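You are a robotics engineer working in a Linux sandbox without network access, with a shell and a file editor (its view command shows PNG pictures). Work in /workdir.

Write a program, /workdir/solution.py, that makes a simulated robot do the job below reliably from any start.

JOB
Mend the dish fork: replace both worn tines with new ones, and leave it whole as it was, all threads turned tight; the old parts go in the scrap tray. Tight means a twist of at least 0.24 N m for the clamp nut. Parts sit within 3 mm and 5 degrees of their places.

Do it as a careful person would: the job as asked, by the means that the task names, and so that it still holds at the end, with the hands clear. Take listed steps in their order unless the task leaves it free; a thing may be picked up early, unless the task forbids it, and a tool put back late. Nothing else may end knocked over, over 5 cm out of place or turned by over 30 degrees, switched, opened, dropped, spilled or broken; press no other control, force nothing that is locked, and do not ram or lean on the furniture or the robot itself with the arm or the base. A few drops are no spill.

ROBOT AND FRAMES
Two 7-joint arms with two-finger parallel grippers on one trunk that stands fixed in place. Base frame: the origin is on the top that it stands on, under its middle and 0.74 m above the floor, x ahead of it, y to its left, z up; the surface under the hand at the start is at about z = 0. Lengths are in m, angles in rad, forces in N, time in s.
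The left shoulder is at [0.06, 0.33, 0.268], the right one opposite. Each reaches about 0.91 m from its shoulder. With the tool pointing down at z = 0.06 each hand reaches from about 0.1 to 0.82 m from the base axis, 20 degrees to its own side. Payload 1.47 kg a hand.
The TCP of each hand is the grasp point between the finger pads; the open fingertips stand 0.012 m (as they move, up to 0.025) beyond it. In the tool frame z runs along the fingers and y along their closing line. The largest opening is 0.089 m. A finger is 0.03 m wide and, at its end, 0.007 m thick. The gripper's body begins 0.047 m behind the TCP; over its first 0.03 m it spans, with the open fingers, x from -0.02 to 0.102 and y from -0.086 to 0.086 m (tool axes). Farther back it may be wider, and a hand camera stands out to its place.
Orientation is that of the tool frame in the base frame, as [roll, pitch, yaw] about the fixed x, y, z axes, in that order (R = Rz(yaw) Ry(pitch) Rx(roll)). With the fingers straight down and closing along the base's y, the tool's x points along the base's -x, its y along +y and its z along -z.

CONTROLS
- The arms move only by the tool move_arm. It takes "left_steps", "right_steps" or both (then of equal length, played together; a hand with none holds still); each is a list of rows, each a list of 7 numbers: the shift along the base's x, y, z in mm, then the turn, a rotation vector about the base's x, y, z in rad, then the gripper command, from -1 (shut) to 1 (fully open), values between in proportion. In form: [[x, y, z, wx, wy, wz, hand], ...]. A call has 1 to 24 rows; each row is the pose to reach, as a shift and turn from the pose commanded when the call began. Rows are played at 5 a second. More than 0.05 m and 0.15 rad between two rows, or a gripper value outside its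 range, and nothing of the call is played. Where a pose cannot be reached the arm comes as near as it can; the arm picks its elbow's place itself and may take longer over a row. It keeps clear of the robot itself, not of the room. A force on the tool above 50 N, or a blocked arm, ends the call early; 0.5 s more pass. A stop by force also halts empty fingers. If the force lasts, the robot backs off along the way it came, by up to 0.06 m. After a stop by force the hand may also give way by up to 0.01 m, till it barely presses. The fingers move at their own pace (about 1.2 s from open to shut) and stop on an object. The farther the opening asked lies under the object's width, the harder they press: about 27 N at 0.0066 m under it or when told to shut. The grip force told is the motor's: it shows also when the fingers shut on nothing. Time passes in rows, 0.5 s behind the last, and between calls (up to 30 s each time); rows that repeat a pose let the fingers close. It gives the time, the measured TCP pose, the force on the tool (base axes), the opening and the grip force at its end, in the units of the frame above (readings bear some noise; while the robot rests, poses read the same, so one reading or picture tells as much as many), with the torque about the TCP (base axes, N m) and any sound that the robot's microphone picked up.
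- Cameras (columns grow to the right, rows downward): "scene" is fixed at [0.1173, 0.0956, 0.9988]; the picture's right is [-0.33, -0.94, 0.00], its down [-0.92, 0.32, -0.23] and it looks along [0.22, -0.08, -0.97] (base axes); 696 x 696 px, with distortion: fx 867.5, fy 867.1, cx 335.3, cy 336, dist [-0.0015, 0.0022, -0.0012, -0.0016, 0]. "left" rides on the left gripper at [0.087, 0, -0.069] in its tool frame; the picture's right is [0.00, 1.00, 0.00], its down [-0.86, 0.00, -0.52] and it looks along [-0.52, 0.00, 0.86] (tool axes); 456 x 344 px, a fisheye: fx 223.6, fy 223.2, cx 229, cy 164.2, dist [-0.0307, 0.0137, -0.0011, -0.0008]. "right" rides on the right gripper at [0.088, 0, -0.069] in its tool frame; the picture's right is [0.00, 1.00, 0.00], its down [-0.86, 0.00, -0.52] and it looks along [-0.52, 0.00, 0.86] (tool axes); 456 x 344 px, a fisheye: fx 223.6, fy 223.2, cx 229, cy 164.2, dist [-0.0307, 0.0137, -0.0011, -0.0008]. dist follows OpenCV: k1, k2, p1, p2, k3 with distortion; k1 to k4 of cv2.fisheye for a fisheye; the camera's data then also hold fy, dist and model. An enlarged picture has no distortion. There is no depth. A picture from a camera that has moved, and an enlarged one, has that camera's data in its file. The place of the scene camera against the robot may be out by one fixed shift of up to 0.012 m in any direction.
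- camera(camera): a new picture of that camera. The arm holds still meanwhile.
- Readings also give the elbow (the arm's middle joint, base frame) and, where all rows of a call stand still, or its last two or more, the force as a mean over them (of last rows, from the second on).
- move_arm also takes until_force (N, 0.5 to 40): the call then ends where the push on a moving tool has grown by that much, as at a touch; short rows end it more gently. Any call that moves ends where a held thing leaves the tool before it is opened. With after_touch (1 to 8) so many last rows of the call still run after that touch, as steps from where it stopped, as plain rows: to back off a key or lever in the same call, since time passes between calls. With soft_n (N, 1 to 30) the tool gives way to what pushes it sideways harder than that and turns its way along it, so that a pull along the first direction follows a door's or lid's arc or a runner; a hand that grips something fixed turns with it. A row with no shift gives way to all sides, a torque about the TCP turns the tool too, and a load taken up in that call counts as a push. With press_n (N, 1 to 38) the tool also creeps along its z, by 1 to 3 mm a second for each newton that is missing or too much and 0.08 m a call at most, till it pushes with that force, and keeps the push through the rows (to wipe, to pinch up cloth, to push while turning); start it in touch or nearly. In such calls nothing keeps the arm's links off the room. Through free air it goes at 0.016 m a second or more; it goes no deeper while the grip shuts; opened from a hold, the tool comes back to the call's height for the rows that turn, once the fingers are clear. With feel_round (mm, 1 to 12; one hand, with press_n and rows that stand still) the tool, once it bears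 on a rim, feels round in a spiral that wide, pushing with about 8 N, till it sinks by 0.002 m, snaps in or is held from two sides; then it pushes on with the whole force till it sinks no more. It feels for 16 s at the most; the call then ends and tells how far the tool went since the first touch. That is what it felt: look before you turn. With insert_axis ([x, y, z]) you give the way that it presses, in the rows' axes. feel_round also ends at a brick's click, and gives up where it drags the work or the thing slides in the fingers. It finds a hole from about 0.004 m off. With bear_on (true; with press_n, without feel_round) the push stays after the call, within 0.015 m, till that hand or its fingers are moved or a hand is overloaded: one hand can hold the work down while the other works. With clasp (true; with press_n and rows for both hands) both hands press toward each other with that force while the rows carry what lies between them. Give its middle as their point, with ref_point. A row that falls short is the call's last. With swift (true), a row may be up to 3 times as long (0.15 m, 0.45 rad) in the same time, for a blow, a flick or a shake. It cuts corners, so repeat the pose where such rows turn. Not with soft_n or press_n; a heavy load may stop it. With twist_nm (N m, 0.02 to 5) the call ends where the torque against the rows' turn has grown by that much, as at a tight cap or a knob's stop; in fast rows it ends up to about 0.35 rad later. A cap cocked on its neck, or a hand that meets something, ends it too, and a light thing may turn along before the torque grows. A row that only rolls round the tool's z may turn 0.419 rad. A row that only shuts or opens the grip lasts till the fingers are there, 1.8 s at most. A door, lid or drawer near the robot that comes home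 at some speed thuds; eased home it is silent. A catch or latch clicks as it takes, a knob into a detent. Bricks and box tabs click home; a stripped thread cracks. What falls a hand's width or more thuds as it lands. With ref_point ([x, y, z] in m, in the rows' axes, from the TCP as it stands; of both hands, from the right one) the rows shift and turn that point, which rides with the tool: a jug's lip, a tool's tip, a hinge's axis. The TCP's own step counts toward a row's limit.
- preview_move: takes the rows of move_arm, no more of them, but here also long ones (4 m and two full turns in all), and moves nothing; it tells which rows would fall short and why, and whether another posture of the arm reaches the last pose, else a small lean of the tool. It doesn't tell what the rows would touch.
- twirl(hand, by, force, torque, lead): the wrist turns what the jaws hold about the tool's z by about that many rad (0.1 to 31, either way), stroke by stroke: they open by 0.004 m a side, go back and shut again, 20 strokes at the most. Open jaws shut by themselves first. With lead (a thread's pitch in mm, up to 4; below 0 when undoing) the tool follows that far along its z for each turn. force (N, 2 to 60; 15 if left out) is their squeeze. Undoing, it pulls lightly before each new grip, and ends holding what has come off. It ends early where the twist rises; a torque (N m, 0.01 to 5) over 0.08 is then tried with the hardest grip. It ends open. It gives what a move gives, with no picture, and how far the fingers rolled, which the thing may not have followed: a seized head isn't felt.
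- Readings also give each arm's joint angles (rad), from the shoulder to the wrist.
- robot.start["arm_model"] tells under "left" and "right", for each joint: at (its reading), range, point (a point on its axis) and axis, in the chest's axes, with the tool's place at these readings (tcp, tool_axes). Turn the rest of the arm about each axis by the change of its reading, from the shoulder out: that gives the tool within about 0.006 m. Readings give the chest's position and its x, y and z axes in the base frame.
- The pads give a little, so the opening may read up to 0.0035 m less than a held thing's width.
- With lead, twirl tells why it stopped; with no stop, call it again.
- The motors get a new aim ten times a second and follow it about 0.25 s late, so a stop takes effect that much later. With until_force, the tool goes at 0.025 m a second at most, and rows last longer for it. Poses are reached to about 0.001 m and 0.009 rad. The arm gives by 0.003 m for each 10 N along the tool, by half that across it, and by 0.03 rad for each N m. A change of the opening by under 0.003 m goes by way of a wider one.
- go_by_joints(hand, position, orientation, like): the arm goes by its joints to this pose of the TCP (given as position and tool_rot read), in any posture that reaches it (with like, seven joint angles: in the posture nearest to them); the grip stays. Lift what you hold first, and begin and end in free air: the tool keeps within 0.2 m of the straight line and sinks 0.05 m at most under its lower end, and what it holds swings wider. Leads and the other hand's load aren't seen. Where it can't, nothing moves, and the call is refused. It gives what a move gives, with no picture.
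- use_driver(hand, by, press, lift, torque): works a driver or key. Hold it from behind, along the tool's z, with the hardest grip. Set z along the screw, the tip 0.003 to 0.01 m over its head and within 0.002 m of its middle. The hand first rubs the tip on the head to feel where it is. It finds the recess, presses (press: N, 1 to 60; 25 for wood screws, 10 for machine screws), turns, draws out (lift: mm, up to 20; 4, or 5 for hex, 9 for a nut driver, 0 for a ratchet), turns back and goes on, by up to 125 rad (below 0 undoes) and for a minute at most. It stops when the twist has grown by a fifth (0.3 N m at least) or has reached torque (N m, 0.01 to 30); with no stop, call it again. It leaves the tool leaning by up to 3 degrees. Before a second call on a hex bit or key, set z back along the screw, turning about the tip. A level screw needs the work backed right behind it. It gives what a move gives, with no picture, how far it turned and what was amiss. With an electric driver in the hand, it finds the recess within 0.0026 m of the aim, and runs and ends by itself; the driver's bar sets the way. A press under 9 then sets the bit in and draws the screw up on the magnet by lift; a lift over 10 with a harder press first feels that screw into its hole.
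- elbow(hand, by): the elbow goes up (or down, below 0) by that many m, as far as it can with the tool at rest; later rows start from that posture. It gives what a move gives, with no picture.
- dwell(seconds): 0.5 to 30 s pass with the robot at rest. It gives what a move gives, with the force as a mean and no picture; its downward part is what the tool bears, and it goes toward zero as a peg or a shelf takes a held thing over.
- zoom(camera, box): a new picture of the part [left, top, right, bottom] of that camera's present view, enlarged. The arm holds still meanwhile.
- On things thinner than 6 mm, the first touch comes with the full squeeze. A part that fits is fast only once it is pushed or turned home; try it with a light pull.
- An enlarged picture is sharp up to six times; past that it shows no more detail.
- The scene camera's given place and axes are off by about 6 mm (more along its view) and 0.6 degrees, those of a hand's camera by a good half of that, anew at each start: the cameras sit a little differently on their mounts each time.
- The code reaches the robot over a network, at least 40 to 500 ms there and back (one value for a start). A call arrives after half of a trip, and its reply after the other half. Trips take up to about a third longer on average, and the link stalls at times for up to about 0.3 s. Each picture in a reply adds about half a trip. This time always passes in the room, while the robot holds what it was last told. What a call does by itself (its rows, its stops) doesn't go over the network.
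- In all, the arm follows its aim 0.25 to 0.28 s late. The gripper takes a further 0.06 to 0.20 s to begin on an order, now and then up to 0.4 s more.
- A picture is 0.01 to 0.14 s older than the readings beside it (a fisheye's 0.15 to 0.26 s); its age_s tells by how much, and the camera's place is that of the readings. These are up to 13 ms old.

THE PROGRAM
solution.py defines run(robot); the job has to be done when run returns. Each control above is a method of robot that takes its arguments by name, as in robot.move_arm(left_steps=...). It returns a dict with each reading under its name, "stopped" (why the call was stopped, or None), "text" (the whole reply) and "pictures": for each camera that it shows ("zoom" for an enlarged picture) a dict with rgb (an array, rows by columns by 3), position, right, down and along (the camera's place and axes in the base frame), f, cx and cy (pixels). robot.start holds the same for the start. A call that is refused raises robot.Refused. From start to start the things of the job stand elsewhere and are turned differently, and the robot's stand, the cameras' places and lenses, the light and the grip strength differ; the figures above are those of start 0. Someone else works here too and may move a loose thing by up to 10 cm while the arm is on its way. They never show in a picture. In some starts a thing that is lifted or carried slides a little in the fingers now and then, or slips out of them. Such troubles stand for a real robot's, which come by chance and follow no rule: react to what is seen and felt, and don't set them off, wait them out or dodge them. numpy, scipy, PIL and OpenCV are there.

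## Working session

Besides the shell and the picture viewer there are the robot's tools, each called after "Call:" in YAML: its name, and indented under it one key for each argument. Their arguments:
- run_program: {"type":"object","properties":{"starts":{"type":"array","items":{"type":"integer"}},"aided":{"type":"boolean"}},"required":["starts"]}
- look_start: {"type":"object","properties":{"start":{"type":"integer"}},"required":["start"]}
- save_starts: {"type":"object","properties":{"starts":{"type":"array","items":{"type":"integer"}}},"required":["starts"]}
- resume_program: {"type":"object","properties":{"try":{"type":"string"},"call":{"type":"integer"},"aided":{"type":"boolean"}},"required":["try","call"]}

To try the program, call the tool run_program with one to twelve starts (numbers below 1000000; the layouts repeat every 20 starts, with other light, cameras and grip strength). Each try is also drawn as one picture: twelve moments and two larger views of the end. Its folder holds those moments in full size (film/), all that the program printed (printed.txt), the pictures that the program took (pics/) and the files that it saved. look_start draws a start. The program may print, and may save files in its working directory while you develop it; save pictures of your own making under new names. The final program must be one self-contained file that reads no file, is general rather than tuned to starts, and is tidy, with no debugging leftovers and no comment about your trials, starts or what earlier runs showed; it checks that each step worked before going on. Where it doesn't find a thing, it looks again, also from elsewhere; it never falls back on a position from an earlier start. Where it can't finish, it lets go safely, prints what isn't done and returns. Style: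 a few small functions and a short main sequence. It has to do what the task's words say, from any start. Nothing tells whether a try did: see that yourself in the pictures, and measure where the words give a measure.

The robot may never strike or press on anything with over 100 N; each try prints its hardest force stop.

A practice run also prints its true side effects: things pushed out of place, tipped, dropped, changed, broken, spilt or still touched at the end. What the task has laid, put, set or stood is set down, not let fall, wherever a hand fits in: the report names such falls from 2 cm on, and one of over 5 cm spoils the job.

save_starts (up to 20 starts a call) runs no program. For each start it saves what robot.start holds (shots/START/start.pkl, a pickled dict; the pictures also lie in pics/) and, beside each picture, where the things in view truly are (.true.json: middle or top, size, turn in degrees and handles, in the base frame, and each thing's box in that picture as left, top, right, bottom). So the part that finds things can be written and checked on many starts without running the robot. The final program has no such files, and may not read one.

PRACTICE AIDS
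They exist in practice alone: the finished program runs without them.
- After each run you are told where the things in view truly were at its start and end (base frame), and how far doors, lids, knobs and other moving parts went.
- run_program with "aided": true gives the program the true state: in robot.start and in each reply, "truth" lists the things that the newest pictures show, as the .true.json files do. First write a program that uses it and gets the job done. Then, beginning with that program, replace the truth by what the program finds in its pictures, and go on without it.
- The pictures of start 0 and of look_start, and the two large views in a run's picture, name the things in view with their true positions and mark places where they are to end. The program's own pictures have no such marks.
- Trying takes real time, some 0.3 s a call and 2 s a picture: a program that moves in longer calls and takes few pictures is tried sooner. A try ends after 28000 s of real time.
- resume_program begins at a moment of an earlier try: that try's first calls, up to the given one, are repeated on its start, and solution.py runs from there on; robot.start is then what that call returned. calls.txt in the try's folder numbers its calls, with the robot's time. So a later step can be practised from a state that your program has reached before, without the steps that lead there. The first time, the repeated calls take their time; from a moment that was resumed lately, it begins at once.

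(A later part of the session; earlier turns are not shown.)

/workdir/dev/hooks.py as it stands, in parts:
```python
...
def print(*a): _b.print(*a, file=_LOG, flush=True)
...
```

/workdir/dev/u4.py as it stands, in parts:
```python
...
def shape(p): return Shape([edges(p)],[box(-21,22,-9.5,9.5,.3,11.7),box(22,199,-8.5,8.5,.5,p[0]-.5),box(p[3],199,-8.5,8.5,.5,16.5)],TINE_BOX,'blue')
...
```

Call:
run_program:
  starts: [500,501,502,503,504,505,506,507,508,509,510,511]

```text
start 500: the program ran to its end; ended at 778 s after 237 calls; force stops 0; side effects: none; picture: runs/030_start500/film.png
truly, at the start (base frame, m): new tine middle [0.381, 0.048, 0.009], turned -82.0 degrees; new tine middle [0.437, 0.018, 0.009], turned 87.0 degrees; fork hood middle [0.296, -0.1, 0.065], turned -90.0 degrees; worn tine middle [0.27, -0.011, 0.053], turned -90.0 degrees; worn tine middle [0.322, -0.011, 0.053], turned -90.0 degrees; scrap tray top [0.356, 0.259, 0.004], turned -86.0 degrees; scrap tray middle [0.356, 0.259, 0.015], turned -86.0 degrees; leaflet middle [0.625, -0.03, 0.133], turned -90.0 degrees; stop pin middle [0.361, -0.45, 0.011], turned 90.0 degrees
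truly, at the end (base frame, m): new tine middle [0.27, -0.01, 0.053], turned -90.0 degrees; new tine middle [0.323, -0.011, 0.053], turned -90.0 degrees; fork hood middle [0.296, -0.1, 0.065], turned -90.0 degrees; worn tine middle [0.352, 0.283, 0.013], turned 4.0 degrees; worn tine middle [0.356, 0.237, 0.013], turned 4.0 degrees; scrap tray top [0.356, 0.259, 0.004], turned -86.0 degrees; leaflet middle [0.625, -0.03, 0.133], turned -90.0 degrees

start 501: the program ran to its end; ended at 740 s after 232 calls; force stops 0; side effects: none; picture: runs/030_start501/film.png
truly, at the start (base frame, m): new tine middle [0.381, 0.01, 0.009], turned -70.0 degrees; new tine middle [0.463, 0.003, 0.009], turned -91.0 degrees; fork hood middle [0.296, -0.1, 0.065], turned -90.0 degrees; worn tine middle [0.27, -0.011, 0.053], turned -90.0 degrees; worn tine middle [0.322, -0.011, 0.053], turned -90.0 degrees; scrap tray top [0.303, 0.266, 0.004], turned -103.0 degrees; scrap tray middle [0.303, 0.266, 0.015], turned -103.0 degrees; leaflet middle [0.619, 0.011, 0.133], turned -90.0 degrees
truly, at the end (base frame, m): new tine middle [0.27, -0.011, 0.053], turned -90.0 degrees; new tine middle [0.321, -0.011, 0.053], turned -90.0 degrees; fork hood middle [0.296, -0.1, 0.065], turned -90.0 degrees; worn tine middle [0.307, 0.288, 0.013], turned -13.0 degrees; worn tine middle [0.296, 0.244, 0.013], turned -13.0 degrees; scrap tray top [0.303, 0.266, 0.004], turned -103.0 degrees; leaflet middle [0.619, 0.011, 0.133], turned -90.0 degrees

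start 502: the program ran to its end; ended at 804 s after 256 calls; force stops 0; side effects: none; picture: runs/030_start502/film.png
truly, at the start (base frame, m): new tine middle [0.294, 0.126, 0.009], turned -15.0 degrees; new tine middle [0.469, 0.073, 0.009], turned 100.0 degrees; fork hood middle [0.296, -0.1, 0.065], turned -90.0 degrees; worn tine middle [0.27, -0.011, 0.053], turned -90.0 degrees; worn tine middle [0.322, -0.011, 0.053], turned -90.0 degrees; scrap tray top [0.402, 0.289, 0.004], turned -83.0 degrees; leaflet middle [0.623, -0.05, 0.133], turned -90.0 degrees; scrap tray middle [0.402, 0.289, 0.015], turned -83.0 degrees
truly, at the end (base frame, m): new tine middle [0.269, -0.01, 0.053], turned -90.0 degrees; new tine middle [0.323, -0.011, 0.053], turned -90.0 degrees; fork hood middle [0.296, -0.1, 0.065], turned -90.0 degrees; worn tine middle [0.4, 0.311, 0.013], turned 7.0 degrees; worn tine middle [0.406, 0.266, 0.013], turned 7.0 degrees; scrap tray top [0.402, 0.289, 0.004], turned -83.0 degrees; leaflet middle [0.623, -0.05, 0.133], turned -90.0 degrees
Trying again, as the fingers met something on the way to the new tine.

start 503: the program ran to its end; ended at 807 s after 265 calls; force stops 0; side effects: none; picture: runs/030_start503/film.png
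truly, at the start (base frame, m): new tine middle [0.369, 0.033, 0.009], turned -88.0 degrees; new tine middle [0.434, 0.056, 0.009], turned -89.0 degrees; fork hood middle [0.296, -0.1, 0.065], turned -90.0 degrees; worn tine middle [0.27, -0.011, 0.053], turned -90.0 degrees; worn tine middle [0.322, -0.011, 0.053], turned -90.0 degrees; scrap tray top [0.327, 0.318, 0.004], turned -77.0 degrees; scrap tray middle [0.327, 0.318, 0.015], turned -77.0 degrees; leaflet middle [0.588, -0.07, 0.133], turned -90.0 degrees; yellow lane button middle [0.271, 0.554, 0.024], turned -90.0 degrees
truly, at the end (base frame, m): new tine middle [0.269, -0.011, 0.053], turned -90.0 degrees; new tine middle [0.322, -0.011, 0.053], turned -90.0 degrees; clamp plate middle [0.296, -0.101, 0.062], turned -90.0 degrees; clamp nut middle [0.296, -0.1, 0.075], turned 64.0 degrees; fork hood middle [0.296, -0.1, 0.065], turned -90.0 degrees; worn tine middle [0.321, 0.339, 0.013], turned 13.0 degrees; worn tine middle [0.332, 0.297, 0.013], turned 13.0 degrees; scrap tray top [0.327, 0.318, 0.004], turned -77.0 degrees; leaflet middle [0.588, -0.07, 0.133], turned -90.0 degrees
Trying again, as the scrap tray is not where it was seen.

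start 504: the program ran to its end; ended at 841 s after 231 calls; force stops 0; side effects: none; picture: runs/030_start504/film.png
truly, at the start (base frame, m): new tine middle [0.376, 0.225, 0.009], turned -97.0 degrees; new tine middle [0.449, 0.039, 0.009], turned -86.0 degrees; fork hood middle [0.296, 0.1, 0.065], turned -90.0 degrees; worn tine middle [0.27, 0.189, 0.053], turned -90.0 degrees; worn tine middle [0.322, 0.189, 0.053], turned -90.0 degrees; scrap tray top [0.253, 0.506, 0.004], turned -71.0 degrees; scrap tray middle [0.253, 0.506, 0.015], turned -71.0 degrees; leaflet middle [0.616, 0.184, 0.133], turned -89.0 degrees; stop pin middle [0.361, -0.25, 0.011], turned 90.0 degrees; stop pin middle [0.416, -0.25, 0.011], turned 90.0 degrees; yellow lane button middle [0.271, 0.754, 0.024], turned -90.0 degrees
truly, at the end (base frame, m): new tine middle [0.27, 0.189, 0.053], turned -90.0 degrees; new tine middle [0.322, 0.189, 0.053], turned -90.0 degrees; fork hood middle [0.296, 0.1, 0.065], turned -90.0 degrees; worn tine middle [0.259, 0.484, 0.013], turned 19.0 degrees; worn tine middle [0.244, 0.526, 0.013], turned 19.0 degrees; scrap tray top [0.253, 0.506, 0.004], turned -71.0 degrees; leaflet middle [0.616, 0.184, 0.133], turned -89.0 degrees

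start 505: the program ran to its end; ended at 788 s after 224 calls; force stops 0; side effects: none; picture: runs/030_start505/film.png
truly, at the start (base frame, m): new tine middle [0.397, 0.176, 0.009], turned -88.0 degrees; new tine middle [0.458, 0.253, 0.009], turned 95.0 degrees; fork hood middle [0.296, 0.1, 0.065], turned -90.0 degrees; worn tine middle [0.27, 0.189, 0.053], turned -90.0 degrees; worn tine middle [0.322, 0.189, 0.053], turned -90.0 degrees; scrap tray top [0.263, 0.464, 0.004], turned -77.0 degrees; leaflet middle [0.604, 0.143, 0.133], turned -91.0 degrees; scrap tray middle [0.263, 0.464, 0.015], turned -77.0 degrees
truly, at the end (base frame, m): new tine middle [0.271, 0.189, 0.053], turned -90.0 degrees; new tine middle [0.322, 0.189, 0.053], turned -90.0 degrees; fork hood middle [0.296, 0.1, 0.065], turned -90.0 degrees; worn tine middle [0.266, 0.442, 0.013], turned 13.0 degrees; worn tine middle [0.256, 0.485, 0.013], turned 13.0 degrees; scrap tray top [0.263, 0.464, 0.004], turned -77.0 degrees; leaflet middle [0.604, 0.143, 0.133], turned -91.0 degrees

start 506: the program ran to its end; ended at 838 s after 255 calls; force stops 0; side effects: none; picture: runs/030_start506/film.png
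truly, at the start (base frame, m): new tine middle [0.367, 0.022, 0.009], turned -82.0 degrees; new tine middle [0.458, 0.048, 0.009], turned 109.0 degrees; fork hood middle [0.296, -0.1, 0.065], turned -90.0 degrees; worn tine middle [0.27, -0.011, 0.053], turned -90.0 degrees; worn tine middle [0.322, -0.011, 0.053], turned -90.0 degrees; scrap tray top [0.333, 0.254, 0.004], turned -97.0 degrees; scrap tray middle [0.333, 0.254, 0.015], turned -97.0 degrees; leaflet middle [0.625, -0.03, 0.133], turned -90.0 degrees; stop pin middle [0.361, -0.45, 0.011], turned 90.0 degrees; stop pin middle [0.416, -0.45, 0.011], turned 90.0 degrees
truly, at the end (base frame, m): new tine middle [0.271, -0.012, 0.053], turned -90.0 degrees; new tine middle [0.322, -0.011, 0.053], turned -90.0 degrees; fork hood middle [0.296, -0.1, 0.065], turned -90.0 degrees; worn tine middle [0.335, 0.275, 0.013], turned -7.0 degrees; worn tine middle [0.328, 0.233, 0.013], turned -8.0 degrees; scrap tray top [0.333, 0.254, 0.004], turned -97.0 degrees; leaflet middle [0.625, -0.03, 0.133], turned -90.0 degrees

start 507: the program ran to its end; ended at 922 s after 267 calls; force stops 0; side effects: none; picture: runs/030_start507/film.png
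truly, at the start (base frame, m): new tine middle [0.446, 0.153, 0.009], turned -96.0 degrees; new tine middle [0.161, 0.037, 0.009], turned -75.0 degrees; fork hood middle [0.296, 0.0, 0.065], turned -90.0 degrees; worn tine middle [0.27, 0.089, 0.053], turned -90.0 degrees; worn tine middle [0.322, 0.089, 0.053], turned -90.0 degrees; scrap tray top [0.268, 0.397, 0.004], turned -103.0 degrees; stop pin middle [0.416, -0.35, 0.011], turned 90.0 degrees; stop pin middle [0.361, -0.35, 0.011], turned 90.0 degrees; thumb nut middle [0.416, -0.41, 0.009], turned 90.0 degrees; thumb nut middle [0.356, -0.41, 0.009], turned 90.0 degrees; scrap tray middle [0.268, 0.397, 0.015], turned -103.0 degrees; tag reader middle [0.356, -0.475, 0.008], turned -86.0 degrees; stop bar middle [0.441, -0.5, 0.006], turned -2.0 degrees; number tag middle [0.271, -0.46, 0.024], turned 0.0 degrees; tag holder middle [0.271, -0.46, 0.01], turned -90.0 degrees; leaflet middle [0.62, 0.129, 0.133], turned -91.0 degrees
truly, at the end (base frame, m): new tine middle [0.322, 0.089, 0.053], turned -90.0 degrees; new tine middle [0.27, 0.089, 0.053], turned -90.0 degrees; fork hood middle [0.296, 0.0, 0.065], turned -90.0 degrees; worn tine middle [0.262, 0.376, 0.013], turned -13.0 degrees; worn tine middle [0.27, 0.419, 0.013], turned -13.0 degrees; scrap tray top [0.268, 0.397, 0.004], turned -103.0 degrees; leaflet middle [0.62, 0.129, 0.133], turned -91.0 degrees
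Trying again, as the worn tine has left the fingers.

start 508: the program ran to its end; ended at 794 s after 233 calls; force stops 0; side effects: none; picture: runs/030_start508/film.png
truly, at the start (base frame, m): new tine middle [0.375, 0.275, 0.009], turned -91.0 degrees; new tine middle [0.429, 0.317, 0.009], turned -93.0 degrees; fork hood middle [0.296, 0.2, 0.065], turned -90.0 degrees; worn tine middle [0.27, 0.289, 0.053], turned -90.0 degrees; worn tine middle [0.322, 0.289, 0.053], turned -90.0 degrees; scrap tray top [0.246, 0.57, 0.004], turned -58.0 degrees; leaflet middle [0.603, 0.249, 0.133], turned -94.0 degrees; scrap tray middle [0.246, 0.57, 0.015], turned -58.0 degrees; stop pin middle [0.416, -0.15, 0.011], turned 90.0 degrees; stop pin middle [0.361, -0.15, 0.011], turned 90.0 degrees; thumb nut middle [0.416, -0.21, 0.009], turned 90.0 degrees; thumb nut middle [0.356, -0.21, 0.009], turned 90.0 degrees; yellow lane button middle [0.271, 0.854, 0.024], turned -90.0 degrees
truly, at the end (base frame, m): new tine middle [0.269, 0.289, 0.053], turned -90.0 degrees; new tine middle [0.322, 0.288, 0.053], turned -90.0 degrees; fork hood middle [0.296, 0.2, 0.065], turned -89.0 degrees; worn tine middle [0.256, 0.55, 0.013], turned 32.0 degrees; worn tine middle [0.232, 0.588, 0.013], turned 32.0 degrees; scrap tray top [0.246, 0.57, 0.004], turned -58.0 degrees; leaflet middle [0.603, 0.249, 0.133], turned -94.0 degrees

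start 509: the program ran to its end; ended at 791 s after 259 calls; force stops 0; side effects: none; picture: runs/030_start509/film.png
truly, at the start (base frame, m): new tine middle [0.159, 0.061, 0.009], turned -125.0 degrees; new tine middle [0.29, 0.201, 0.009], turned 0.0 degrees; fork hood middle [0.296, -0.05, 0.065], turned -90.0 degrees; worn tine middle [0.27, 0.039, 0.053], turned -90.0 degrees; worn tine middle [0.322, 0.039, 0.053], turned -90.0 degrees; scrap tray top [0.28, 0.351, 0.004], turned -112.0 degrees; stop pin middle [0.416, -0.4, 0.011], turned 90.0 degrees; thumb nut middle [0.416, -0.46, 0.009], turned 90.0 degrees; stop pin middle [0.361, -0.4, 0.011], turned 90.0 degrees; yellow lane button middle [0.271, 0.604, 0.024], turned -90.0 degrees; scrap tray middle [0.28, 0.351, 0.015], turned -112.0 degrees; blue lane button middle [0.321, 0.656, 0.024], turned -90.0 degrees; thumb nut middle [0.356, -0.46, 0.009], turned 90.0 degrees; white lane button middle [0.271, 0.656, 0.024], turned -90.0 degrees; stop bar middle [0.441, -0.55, 0.006], turned -2.0 degrees; red lane button middle [0.221, 0.604, 0.024], turned -90.0 degrees
truly, at the end (base frame, m): new tine middle [0.269, 0.038, 0.053], turned -90.0 degrees; new tine middle [0.323, 0.04, 0.053], turned -90.0 degrees; fork hood middle [0.296, -0.05, 0.065], turned -90.0 degrees; worn tine middle [0.268, 0.331, 0.013], turned -23.0 degrees; worn tine middle [0.287, 0.374, 0.013], turned -23.0 degrees; scrap tray top [0.28, 0.351, 0.004], turned -112.0 degrees; leaflet middle [0.625, 0.02, 0.133], turned -90.0 degrees

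start 510: the program ran to its end; ended at 821 s after 248 calls; force stops 0; side effects: none; picture: runs/030_start510/film.png
truly, at the start (base frame, m): new tine middle [0.136, 0.047, 0.009], turned 77.0 degrees; new tine middle [0.424, 0.031, 0.009], turned -75.0 degrees; fork hood middle [0.296, -0.1, 0.065], turned -90.0 degrees; worn tine middle [0.27, -0.011, 0.053], turned -90.0 degrees; worn tine middle [0.322, -0.011, 0.053], turned -90.0 degrees; scrap tray top [0.305, 0.257, 0.004], turned -85.0 degrees; leaflet middle [0.603, -0.048, 0.133], turned -89.0 degrees; scrap tray middle [0.305, 0.257, 0.015], turned -85.0 degrees
truly, at the end (base frame, m): new tine middle [0.27, -0.012, 0.053], turned -90.0 degrees; new tine middle [0.323, -0.011, 0.053], turned -90.0 degrees; fork hood middle [0.296, -0.1, 0.065], turned -90.0 degrees; worn tine middle [0.301, 0.278, 0.013], turned 5.0 degrees; worn tine middle [0.307, 0.234, 0.013], turned 5.0 degrees; scrap tray top [0.305, 0.257, 0.004], turned -85.0 degrees; leaflet middle [0.603, -0.048, 0.133], turned -89.0 degrees

start 511: the program ran to its end; ended at 851 s after 237 calls; force stops 0; side effects: none; picture: runs/030_start511/film.png
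truly, at the start (base frame, m): new tine middle [0.397, -0.031, 0.009], turned 101.0 degrees; new tine middle [0.465, 0.024, 0.009], turned -86.0 degrees; fork hood middle [0.296, -0.1, 0.065], turned -90.0 degrees; worn tine middle [0.27, -0.011, 0.053], turned -90.0 degrees; worn tine middle [0.322, -0.011, 0.053], turned -90.0 degrees; scrap tray top [0.447, 0.256, 0.004], turned -90.0 degrees; leaflet middle [0.605, -0.1, 0.133], turned -90.0 degrees; scrap tray middle [0.447, 0.256, 0.015], turned -90.0 degrees; stop pin middle [0.416, -0.45, 0.011], turned 90.0 degrees; stop pin middle [0.361, -0.45, 0.011], turned 90.0 degrees; thumb nut middle [0.416, -0.51, 0.009], turned 90.0 degrees; thumb nut middle [0.356, -0.51, 0.009], turned 90.0 degrees
truly, at the end (base frame, m): new tine middle [0.27, -0.012, 0.053], turned -90.0 degrees; new tine middle [0.322, -0.011, 0.053], turned -90.0 degrees; fork hood middle [0.296, -0.1, 0.065], turned -90.0 degrees; worn tine middle [0.447, 0.278, 0.013], turned 0.0 degrees; worn tine middle [0.446, 0.234, 0.013], turned 0.0 degrees; scrap tray top [0.448, 0.256, 0.004], turned -90.0 degrees; leaflet middle [0.605, -0.1, 0.133], turned -90.0 degrees
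```

View /workdir/runs/030_start507/film.png

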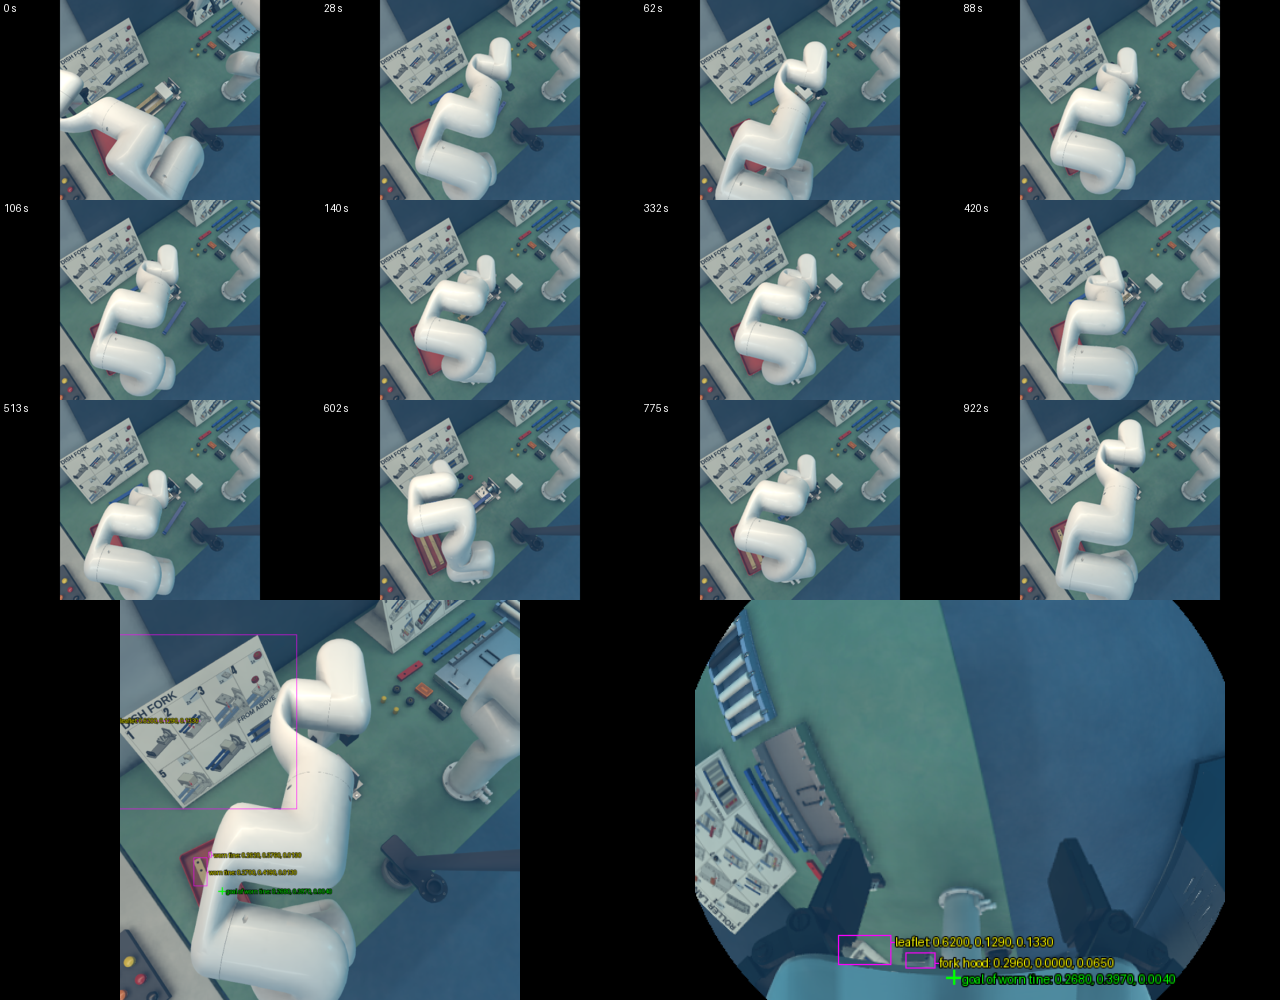

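```bash
cd /workdir; for d in runs/030_*; do echo "$d: $(cat $d/printed.txt | tr '\n' ' ') twirls $(grep -c twirl $d/calls.txt)"; done; ls runs/030_start507/film; ls runs/030_start507/pics | tail -8
```

```text
runs/030_start500:  twirls 6
runs/030_start501:  twirls 6
runs/030_start502: Trying again, as the fingers met something on the way to the new tine.  twirls 6
runs/030_start503: Trying again, as the scrap tray is not where it was seen.  twirls 6
runs/030_start504:  twirls 6
runs/030_start505:  twirls 6
runs/030_start506:  twirls 6
runs/030_start507: Trying again, as the worn tine has left the fingers.  twirls 6
runs/030_start508:  twirls 6
runs/030_start509:  twirls 6
runs/030_start510:  twirls 6
runs/030_start511:  twirls 6
00_0s.png
01_28s.png
02_62s.png
03_88s.png
04_106s.png
05_140s.png
06_332s.png
07_420s.png
08_513s.png
09_602s.png
10_775s.png
11_922s.png
280_zoom.json
280_zoom.png
285_zoom.json
285_zoom.png
295_zoom.json
295_zoom.png
302_zoom.json
302_zoom.png
```

```bash
cd /workdir; cat > dev/ends.py <<'E'
import cv2,glob,sys,numpy as np
tiles=[]
for d in sorted(glob.glob(f'/workdir/runs/{sys.argv[1]}_*')):
    calls=[l.split() for l in open(d+'/calls.txt')]
    last=max(i for i,c in enumerate(calls) if c[3]=='twirl')
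    k=sum(c[3]=='zoom' for c in calls[:last]); z=sorted(glob.glob(d+'/pics/*_zoom.png'),key=lambda f:int(f.split('/')[-1].split('_')[0]))
    ims=[]
    for f in (z[k],z[-1]):
        im=cv2.imread(f); s=210/max(im.shape[:2]); im=cv2.resize(im,None,fx=s,fy=s,interpolation=cv2.INTER_AREA); t=np.zeros((212,212,3),np.uint8); t[:im.shape[0],:im.shape[1]]=im; ims.append(t)
    t=np.hstack(ims); cv2.putText(t,d.split('start')[1],(3,15),0,0.55,(0,255,255),2); tiles.append(t)
while len(tiles)%3: tiles.append(tiles[0]*0)
cv2.imwrite(f'/workdir/tmp/ends_{sys.argv[1]}.png',np.vstack([np.hstack(tiles[i:i+3]) for i in range(0,len(tiles),3)]))
E
python dev/ends.py 030
```

```text
(no output)
```

View /workdir/tmp/ends_030.png

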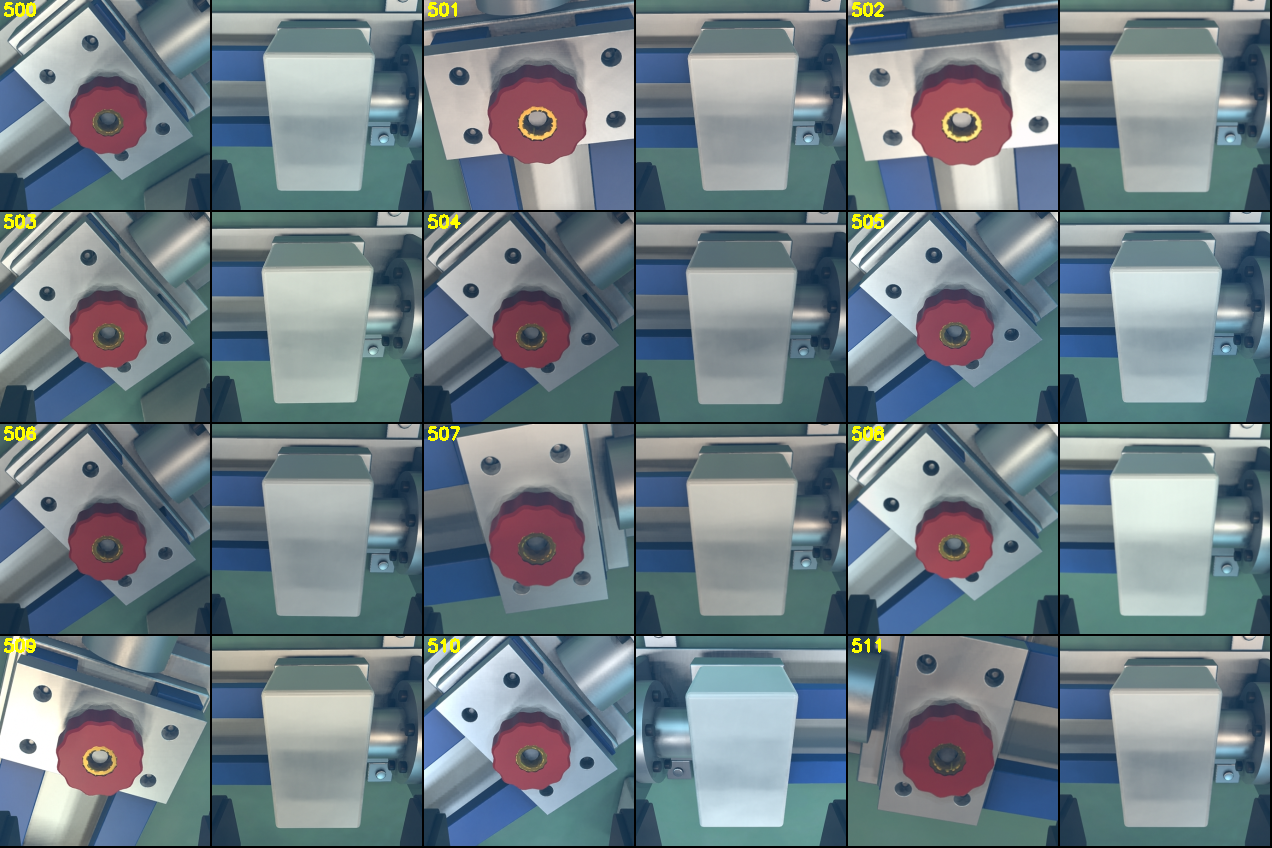

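Call:
run_program:
  starts: [512,513,514,515,516,517,518,519,522,526,529,530]

```text
start 512: the program ran to its end; ended at 772 s after 260 calls; force stops 0; side effects: none; picture: runs/031_start512/film.png
truly, at the start (base frame, m): new tine middle [0.374, 0.006, 0.009], turned -96.0 degrees; new tine middle [0.448, -0.016, 0.009], turned -89.0 degrees; fork hood middle [0.296, -0.1, 0.065], turned -90.0 degrees; worn tine middle [0.27, -0.011, 0.053], turned -90.0 degrees; worn tine middle [0.322, -0.011, 0.053], turned -90.0 degrees; scrap tray top [0.336, 0.217, 0.004], turned -87.0 degrees; scrap tray middle [0.336, 0.217, 0.015], turned -87.0 degrees; leaflet middle [0.606, -0.025, 0.133], turned -86.0 degrees
truly, at the end (base frame, m): new tine middle [0.27, -0.012, 0.053], turned -90.0 degrees; new tine middle [0.322, -0.011, 0.053], turned -90.0 degrees; fork hood middle [0.296, -0.1, 0.065], turned -90.0 degrees; worn tine middle [0.334, 0.239, 0.013], turned 3.0 degrees; worn tine middle [0.336, 0.196, 0.013], turned 3.0 degrees; scrap tray top [0.336, 0.217, 0.004], turned -87.0 degrees; leaflet middle [0.606, -0.025, 0.133], turned -86.0 degrees; scrap tray middle [0.336, 0.217, 0.015], turned -87.0 degrees

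start 513: the program ran to its end; ended at 970 s after 299 calls; force stops 0; side effects: none; picture: runs/031_start513/film.png
truly, at the start (base frame, m): new tine middle [0.382, 0.179, 0.009], turned 104.0 degrees; new tine middle [0.463, 0.115, 0.009], turned -85.0 degrees; fork hood middle [0.296, 0.0, 0.065], turned -90.0 degrees; worn tine middle [0.27, 0.089, 0.053], turned -90.0 degrees; worn tine middle [0.322, 0.089, 0.053], turned -90.0 degrees; scrap tray top [0.367, 0.411, 0.004], turned -74.0 degrees; leaflet middle [0.615, 0.077, 0.133], turned -90.0 degrees; scrap tray middle [0.367, 0.411, 0.015], turned -74.0 degrees
truly, at the end (base frame, m): new tine middle [0.27, 0.088, 0.053], turned -90.0 degrees; new tine middle [0.322, 0.088, 0.053], turned -90.0 degrees; clamp plate middle [0.296, 0.0, 0.062], turned -89.0 degrees; clamp nut middle [0.296, 0.0, 0.075], turned -147.0 degrees; fork hood middle [0.296, 0.0, 0.065], turned -90.0 degrees; worn tine middle [0.36, 0.432, 0.013], turned 16.0 degrees; worn tine middle [0.377, 0.391, 0.013], turned 16.0 degrees; scrap tray top [0.367, 0.411, 0.004], turned -74.0 degrees; leaflet middle [0.615, 0.077, 0.133], turned -90.0 degrees
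Trying again, as the scrap tray is not where it was seen.
Trying again, as the fingers missed the clamp plate.

start 514: the program ran to its end; ended at 872 s after 252 calls; force stops 0; side effects: none; picture: runs/031_start514/film.png
truly, at the start (base frame, m): new tine middle [0.108, 0.139, 0.009], turned 113.0 degrees; new tine middle [0.419, 0.138, 0.009], turned -59.0 degrees; fork hood middle [0.296, 0.1, 0.065], turned -90.0 degrees; worn tine middle [0.27, 0.189, 0.053], turned -90.0 degrees; worn tine middle [0.322, 0.189, 0.053], turned -90.0 degrees; scrap tray top [0.341, 0.515, 0.004], turned -106.0 degrees; leaflet middle [0.617, 0.177, 0.133], turned -90.0 degrees; scrap tray middle [0.341, 0.515, 0.015], turned -106.0 degrees; yellow lane button middle [0.271, 0.754, 0.024], turned -90.0 degrees; red lane button middle [0.221, 0.754, 0.024], turned -90.0 degrees; stop pin middle [0.361, -0.25, 0.011], turned 90.0 degrees; stop pin middle [0.416, -0.25, 0.011], turned 90.0 degrees; blue lane button middle [0.321, 0.806, 0.024], turned -90.0 degrees; white lane button middle [0.271, 0.806, 0.024], turned -90.0 degrees; button holder middle [0.246, 0.78, 0.012], turned -90.0 degrees; black lane button middle [0.171, 0.754, 0.024], turned -90.0 degrees
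truly, at the end (base frame, m): new tine middle [0.27, 0.189, 0.053], turned -90.0 degrees; new tine middle [0.323, 0.188, 0.053], turned -90.0 degrees; fork hood middle [0.296, 0.1, 0.065], turned -90.0 degrees; worn tine middle [0.334, 0.495, 0.013], turned -16.0 degrees; worn tine middle [0.347, 0.537, 0.013], turned -16.0 degrees; scrap tray top [0.341, 0.515, 0.004], turned -106.0 degrees; leaflet middle [0.617, 0.177, 0.133], turned -90.0 degrees

start 515: the program ran to its end; ended at 887 s after 278 calls; force stops 0; side effects: none; picture: runs/031_start515/film.png
truly, at the start (base frame, m): new tine middle [0.409, 0.046, 0.009], turned 93.0 degrees; new tine middle [0.46, 0.02, 0.009], turned -89.0 degrees; fork hood middle [0.296, -0.1, 0.065], turned -90.0 degrees; worn tine middle [0.27, -0.011, 0.053], turned -90.0 degrees; worn tine middle [0.322, -0.011, 0.053], turned -90.0 degrees; scrap tray top [0.414, 0.301, 0.004], turned -103.0 degrees; leaflet middle [0.594, -0.112, 0.133], turned -91.0 degrees; scrap tray middle [0.414, 0.301, 0.015], turned -103.0 degrees; stop pin middle [0.416, -0.45, 0.011], turned 90.0 degrees; stop pin middle [0.361, -0.45, 0.011], turned 90.0 degrees; thumb nut middle [0.416, -0.51, 0.009], turned 90.0 degrees; thumb nut middle [0.356, -0.51, 0.009], turned 90.0 degrees
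truly, at the end (base frame, m): new tine middle [0.271, -0.011, 0.053], turned -90.0 degrees; new tine middle [0.322, -0.01, 0.053], turned -90.0 degrees; fork hood middle [0.296, -0.1, 0.065], turned -90.0 degrees; worn tine middle [0.41, 0.28, 0.013], turned -13.0 degrees; worn tine middle [0.418, 0.323, 0.013], turned -13.0 degrees; scrap tray top [0.414, 0.301, 0.004], turned -103.0 degrees; leaflet middle [0.594, -0.112, 0.133], turned -91.0 degrees
Trying again, as the worn tine has left the fingers.

start 516: the program ran to its end; ended at 840 s after 243 calls; force stops 0; side effects: none; picture: runs/031_start516/film.png
truly, at the start (base frame, m): new tine middle [0.376, 0.162, 0.009], turned -84.0 degrees; new tine middle [0.465, 0.152, 0.009], turned -86.0 degrees; fork hood middle [0.296, 0.1, 0.065], turned -90.0 degrees; worn tine middle [0.27, 0.189, 0.053], turned -90.0 degrees; worn tine middle [0.322, 0.189, 0.053], turned -90.0 degrees; scrap tray top [0.264, 0.488, 0.004], turned -75.0 degrees; scrap tray middle [0.264, 0.488, 0.015], turned -75.0 degrees; leaflet middle [0.597, 0.152, 0.133], turned -91.0 degrees
truly, at the end (base frame, m): new tine middle [0.27, 0.189, 0.053], turned -90.0 degrees; new tine middle [0.322, 0.189, 0.053], turned -90.0 degrees; fork hood middle [0.296, 0.1, 0.065], turned -90.0 degrees; worn tine middle [0.269, 0.466, 0.013], turned 15.0 degrees; worn tine middle [0.256, 0.508, 0.013], turned 16.0 degrees; scrap tray top [0.264, 0.488, 0.004], turned -75.0 degrees; leaflet middle [0.597, 0.152, 0.133], turned -91.0 degrees

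start 517: the program ran to its end; ended at 798 s after 246 calls; force stops 0; side effects: none; picture: runs/031_start517/film.png
truly, at the start (base frame, m): new tine middle [0.403, 0.301, 0.009], turned 93.0 degrees; new tine middle [0.479, 0.335, 0.009], turned 95.0 degrees; fork hood middle [0.296, 0.2, 0.065], turned -90.0 degrees; worn tine middle [0.27, 0.289, 0.053], turned -90.0 degrees; worn tine middle [0.322, 0.289, 0.053], turned -90.0 degrees; scrap tray top [0.237, 0.507, 0.004], turned -91.0 degrees; scrap tray middle [0.237, 0.507, 0.015], turned -91.0 degrees; stop pin middle [0.416, -0.15, 0.011], turned 90.0 degrees; stop pin middle [0.361, -0.15, 0.011], turned 90.0 degrees; thumb nut middle [0.416, -0.21, 0.009], turned 90.0 degrees; thumb nut middle [0.356, -0.21, 0.009], turned 90.0 degrees; leaflet middle [0.616, 0.291, 0.133], turned -91.0 degrees
truly, at the end (base frame, m): new tine middle [0.27, 0.289, 0.053], turned -90.0 degrees; new tine middle [0.323, 0.289, 0.053], turned -90.0 degrees; fork hood middle [0.296, 0.2, 0.065], turned -90.0 degrees; worn tine middle [0.235, 0.486, 0.013], turned -1.0 degrees; worn tine middle [0.238, 0.529, 0.013], turned 0.0 degrees; scrap tray top [0.237, 0.507, 0.004], turned -91.0 degrees; leaflet middle [0.616, 0.291, 0.133], turned -91.0 degrees; scrap tray middle [0.237, 0.507, 0.015], turned -91.0 degrees

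start 518: the program ran to its end; ended at 850 s after 267 calls; force stops 0; side effects: none; picture: runs/031_start518/film.png
truly, at the start (base frame, m): new tine middle [0.382, -0.083, 0.009], turned -83.0 degrees; new tine middle [0.446, 0.016, 0.009], turned 94.0 degrees; fork hood middle [0.296, -0.1, 0.065], turned -90.0 degrees; worn tine middle [0.27, -0.011, 0.053], turned -90.0 degrees; worn tine middle [0.322, -0.011, 0.053], turned -90.0 degrees; scrap tray top [0.427, 0.288, 0.004], turned -90.0 degrees; scrap tray middle [0.427, 0.288, 0.015], turned -90.0 degrees; leaflet middle [0.625, -0.03, 0.133], turned -90.0 degrees
truly, at the end (base frame, m): new tine middle [0.27, -0.01, 0.053], turned -90.0 degrees; new tine middle [0.322, -0.011, 0.053], turned -90.0 degrees; clamp plate middle [0.297, -0.101, 0.062], turned -90.0 degrees; clamp nut middle [0.296, -0.1, 0.075], turned 32.0 degrees; fork hood middle [0.296, -0.1, 0.065], turned -90.0 degrees; worn tine middle [0.427, 0.311, 0.013], turned 0.0 degrees; worn tine middle [0.425, 0.267, 0.013], turned 0.0 degrees; scrap tray top [0.427, 0.288, 0.004], turned -90.0 degrees; leaflet middle [0.625, -0.03, 0.133], turned -90.0 degrees
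Trying again, as the clamp plate did not go down into its place.
Trying again, as the scrap tray is not where it was seen.

start 519: the program ran to its end; ended at 757 s after 228 calls; force stops 0; side effects: none; picture: runs/031_start519/film.png
truly, at the start (base frame, m): new tine middle [0.384, 0.066, 0.009], turned 109.0 degrees; new tine middle [0.46, 0.039, 0.009], turned -88.0 degrees; fork hood middle [0.296, -0.1, 0.065], turned -90.0 degrees; worn tine middle [0.27, -0.011, 0.053], turned -90.0 degrees; worn tine middle [0.322, -0.011, 0.053], turned -90.0 degrees; scrap tray top [0.331, 0.311, 0.004], turned -83.0 degrees; leaflet middle [0.603, -0.047, 0.133], turned -87.0 degrees; scrap tray middle [0.331, 0.311, 0.015], turned -83.0 degrees
truly, at the end (base frame, m): new tine middle [0.27, -0.01, 0.053], turned -90.0 degrees; new tine middle [0.323, -0.01, 0.053], turned -90.0 degrees; fork hood middle [0.296, -0.1, 0.065], turned -90.0 degrees; worn tine middle [0.328, 0.332, 0.013], turned 7.0 degrees; worn tine middle [0.334, 0.29, 0.013], turned 7.0 degrees; scrap tray top [0.331, 0.311, 0.004], turned -83.0 degrees; leaflet middle [0.603, -0.047, 0.133], turned -87.0 degrees

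start 522: the program ran to its end; ended at 794 s after 253 calls; force stops 0; side effects: none; picture: runs/031_start522/film.png
truly, at the start (base frame, m): new tine middle [0.294, 0.126, 0.009], turned -15.0 degrees; new tine middle [0.469, 0.073, 0.009], turned 100.0 degrees; fork hood middle [0.296, -0.1, 0.065], turned -90.0 degrees; worn tine middle [0.27, -0.011, 0.053], turned -90.0 degrees; worn tine middle [0.322, -0.011, 0.053], turned -90.0 degrees; scrap tray top [0.402, 0.289, 0.004], turned -83.0 degrees; scrap tray middle [0.402, 0.289, 0.015], turned -83.0 degrees; leaflet middle [0.623, -0.05, 0.133], turned -90.0 degrees; yellow lane button middle [0.271, 0.554, 0.024], turned -90.0 degrees; red lane button middle [0.221, 0.554, 0.024], turned -90.0 degrees; blue lane button middle [0.321, 0.606, 0.024], turned -90.0 degrees
truly, at the end (base frame, m): new tine middle [0.27, -0.012, 0.053], turned -90.0 degrees; new tine middle [0.322, -0.012, 0.053], turned -90.0 degrees; fork hood middle [0.296, -0.1, 0.065], turned -90.0 degrees; worn tine middle [0.4, 0.311, 0.013], turned 7.0 degrees; worn tine middle [0.402, 0.268, 0.013], turned 6.0 degrees; scrap tray top [0.402, 0.289, 0.004], turned -83.0 degrees; leaflet middle [0.623, -0.05, 0.133], turned -90.0 degrees

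start 526: the program ran to its end; ended at 772 s after 252 calls; force stops 0; side effects: none; picture: runs/031_start526/film.png
truly, at the start (base frame, m): new tine middle [0.367, 0.022, 0.009], turned -82.0 degrees; new tine middle [0.458, 0.048, 0.009], turned 109.0 degrees; fork hood middle [0.296, -0.1, 0.065], turned -90.0 degrees; worn tine middle [0.27, -0.011, 0.053], turned -90.0 degrees; worn tine middle [0.322, -0.011, 0.053], turned -90.0 degrees; scrap tray top [0.333, 0.254, 0.004], turned -97.0 degrees; leaflet middle [0.625, -0.03, 0.133], turned -90.0 degrees; scrap tray middle [0.333, 0.254, 0.015], turned -97.0 degrees; stop pin middle [0.416, -0.45, 0.011], turned 90.0 degrees; stop pin middle [0.361, -0.45, 0.011], turned 90.0 degrees; thumb nut middle [0.416, -0.51, 0.009], turned 90.0 degrees; thumb nut middle [0.356, -0.51, 0.009], turned 90.0 degrees
truly, at the end (base frame, m): new tine middle [0.27, -0.011, 0.053], turned -90.0 degrees; new tine middle [0.322, -0.012, 0.053], turned -90.0 degrees; fork hood middle [0.296, -0.1, 0.065], turned -90.0 degrees; worn tine middle [0.331, 0.275, 0.013], turned -8.0 degrees; worn tine middle [0.33, 0.231, 0.013], turned -7.0 degrees; scrap tray top [0.333, 0.254, 0.004], turned -97.0 degrees; leaflet middle [0.625, -0.03, 0.133], turned -90.0 degrees

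start 529: the program ran to its end; ended at 845 s after 275 calls; force stops 0; side effects: none; picture: runs/031_start529/film.png
truly, at the start (base frame, m): new tine middle [0.159, 0.061, 0.009], turned -125.0 degrees; new tine middle [0.29, 0.201, 0.009], turned 0.0 degrees; fork hood middle [0.296, -0.05, 0.065], turned -90.0 degrees; worn tine middle [0.27, 0.039, 0.053], turned -90.0 degrees; worn tine middle [0.322, 0.039, 0.053], turned -90.0 degrees; scrap tray top [0.28, 0.351, 0.004], turned -112.0 degrees; stop pin middle [0.416, -0.4, 0.011], turned 90.0 degrees; stop pin middle [0.361, -0.4, 0.011], turned 90.0 degrees; scrap tray middle [0.28, 0.351, 0.015], turned -112.0 degrees; thumb nut middle [0.416, -0.46, 0.009], turned 90.0 degrees; thumb nut middle [0.356, -0.46, 0.009], turned 90.0 degrees; tag reader middle [0.356, -0.525, 0.008], turned -86.0 degrees; yellow lane button middle [0.271, 0.604, 0.024], turned -90.0 degrees; number tag middle [0.271, -0.51, 0.024], turned 0.0 degrees; stop bar middle [0.441, -0.55, 0.006], turned -2.0 degrees; red lane button middle [0.221, 0.604, 0.024], turned -90.0 degrees
truly, at the end (base frame, m): new tine middle [0.271, 0.039, 0.053], turned -90.0 degrees; new tine middle [0.321, 0.039, 0.053], turned -90.0 degrees; fork hood middle [0.296, -0.05, 0.065], turned -90.0 degrees; worn tine middle [0.271, 0.332, 0.013], turned -22.0 degrees; worn tine middle [0.287, 0.371, 0.013], turned -22.0 degrees; scrap tray top [0.28, 0.351, 0.004], turned -112.0 degrees; leaflet middle [0.625, 0.02, 0.133], turned -90.0 degrees

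start 530: the program ran to its end; ended at 826 s after 251 calls; force stops 0; side effects: none; picture: runs/031_start530/film.png
truly, at the start (base frame, m): new tine middle [0.136, 0.047, 0.009], turned 77.0 degrees; new tine middle [0.424, 0.031, 0.009], turned -75.0 degrees; fork hood middle [0.296, -0.1, 0.065], turned -90.0 degrees; worn tine middle [0.27, -0.011, 0.053], turned -90.0 degrees; worn tine middle [0.322, -0.011, 0.053], turned -90.0 degrees; scrap tray top [0.305, 0.257, 0.004], turned -85.0 degrees; leaflet middle [0.603, -0.048, 0.133], turned -89.0 degrees; scrap tray middle [0.305, 0.257, 0.015], turned -85.0 degrees; stop pin middle [0.361, -0.45, 0.011], turned 90.0 degrees; stop pin middle [0.416, -0.45, 0.011], turned 90.0 degrees
truly, at the end (base frame, m): new tine middle [0.27, -0.011, 0.053], turned -90.0 degrees; new tine middle [0.322, -0.012, 0.053], turned -90.0 degrees; fork hood middle [0.296, -0.1, 0.065], turned -90.0 degrees; worn tine middle [0.301, 0.278, 0.013], turned 5.0 degrees; worn tine middle [0.305, 0.234, 0.013], turned 5.0 degrees; scrap tray top [0.305, 0.257, 0.004], turned -85.0 degrees; leaflet middle [0.603, -0.048, 0.133], turned -89.0 degrees
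```

```bash
cd /workdir; python dev/ends.py 031; cmp solution.py dev/main.py && echo same; for d in runs/031_*; do echo -n "$(basename $d | cut -c10-):$(grep -c twirl $d/calls.txt) "; done
```

```text
same
512:6 513:6 514:6 515:6 516:6 517:6 518:6 519:6 522:6 526:6 529:6 530:6 
```

View /workdir/tmp/ends_031.png

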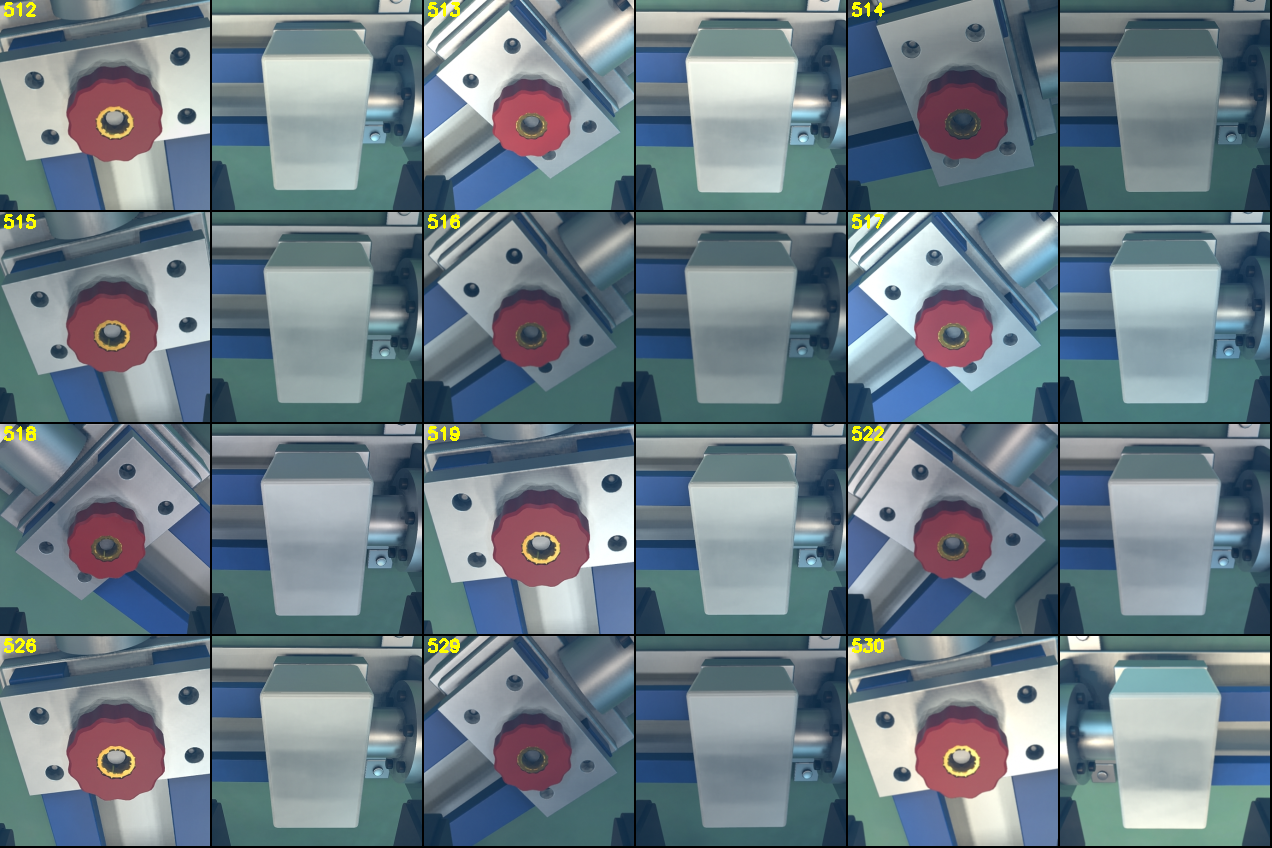

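```bash
cd /workdir; cat > /tmp/tr.py <<'E'
import cv2,glob,numpy as np
rows=[]
for d in ('030_start503','031_start513','031_start518'):
    fs=sorted(glob.glob(f'/workdir/runs/{d}/pics/*.png'),key=lambda f:int(f.split('/')[-1].split('_')[0]))
    idx=[i for i,f in enumerate(fs) if f.endswith('_left.png')]
    late=[i for i in idx if i>14]
    sel=[fs[late[0]-1],fs[late[0]],fs[late[1]],fs[late[1]+1]]
    print(d,[f.split('/')[-1] for f in sel])
    t=[]
    for f in sel:
        im=cv2.imread(f); s=min(320/im.shape[1],260/im.shape[0]); im=cv2.resize(im,None,fx=s,fy=s,interpolation=cv2.INTER_AREA); b=np.zeros((262,322,3),np.uint8); b[:im.shape[0],:im.shape[1]]=im; t.append(b)
    rows.append(np.hstack(t))
cv2.imwrite('/workdir/tmp/tray.png',np.vstack(rows))
E
python /tmp/tr.py; grep -h "fit [0-9]* TRAY" runs/02[4-9]_*/log.txt | sed -E 's/.*share ([0-9.]+) d \[ *(.*)\].*/\1 \2/' | awk '{n++; s=$1; d=sqrt($2*$2+$3*$3); a=($7<0?-$7:$7); h[int(s*10)]++; if(d>10)big++; if(a>6)ang++} END{print n, "far",big,"turned",ang; for(k=0;k<=10;k++) printf "%d:%d ",k,h[k]; print ""}'; grep -l "scrap tray is not where" runs/02[4-9]_*/log.txt
```

```text
030_start503 ['131_zoom.png', '133_left.png', '135_left.png', '139_zoom.png']
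031_start513 ['120_zoom.png', '122_left.png', '124_left.png', '128_zoom.png']
031_start518 ['140_zoom.png', '142_left.png', '145_left.png', '148_zoom.png']
103 far 18 turned 8
0:0 1:0 2:1 3:0 4:1 5:1 6:1 7:2 8:89 9:8 10:0 
runs/024_start118/log.txt
runs/025_start213/log.txt
runs/026_start318/log.txt
runs/027_start413/log.txt
```

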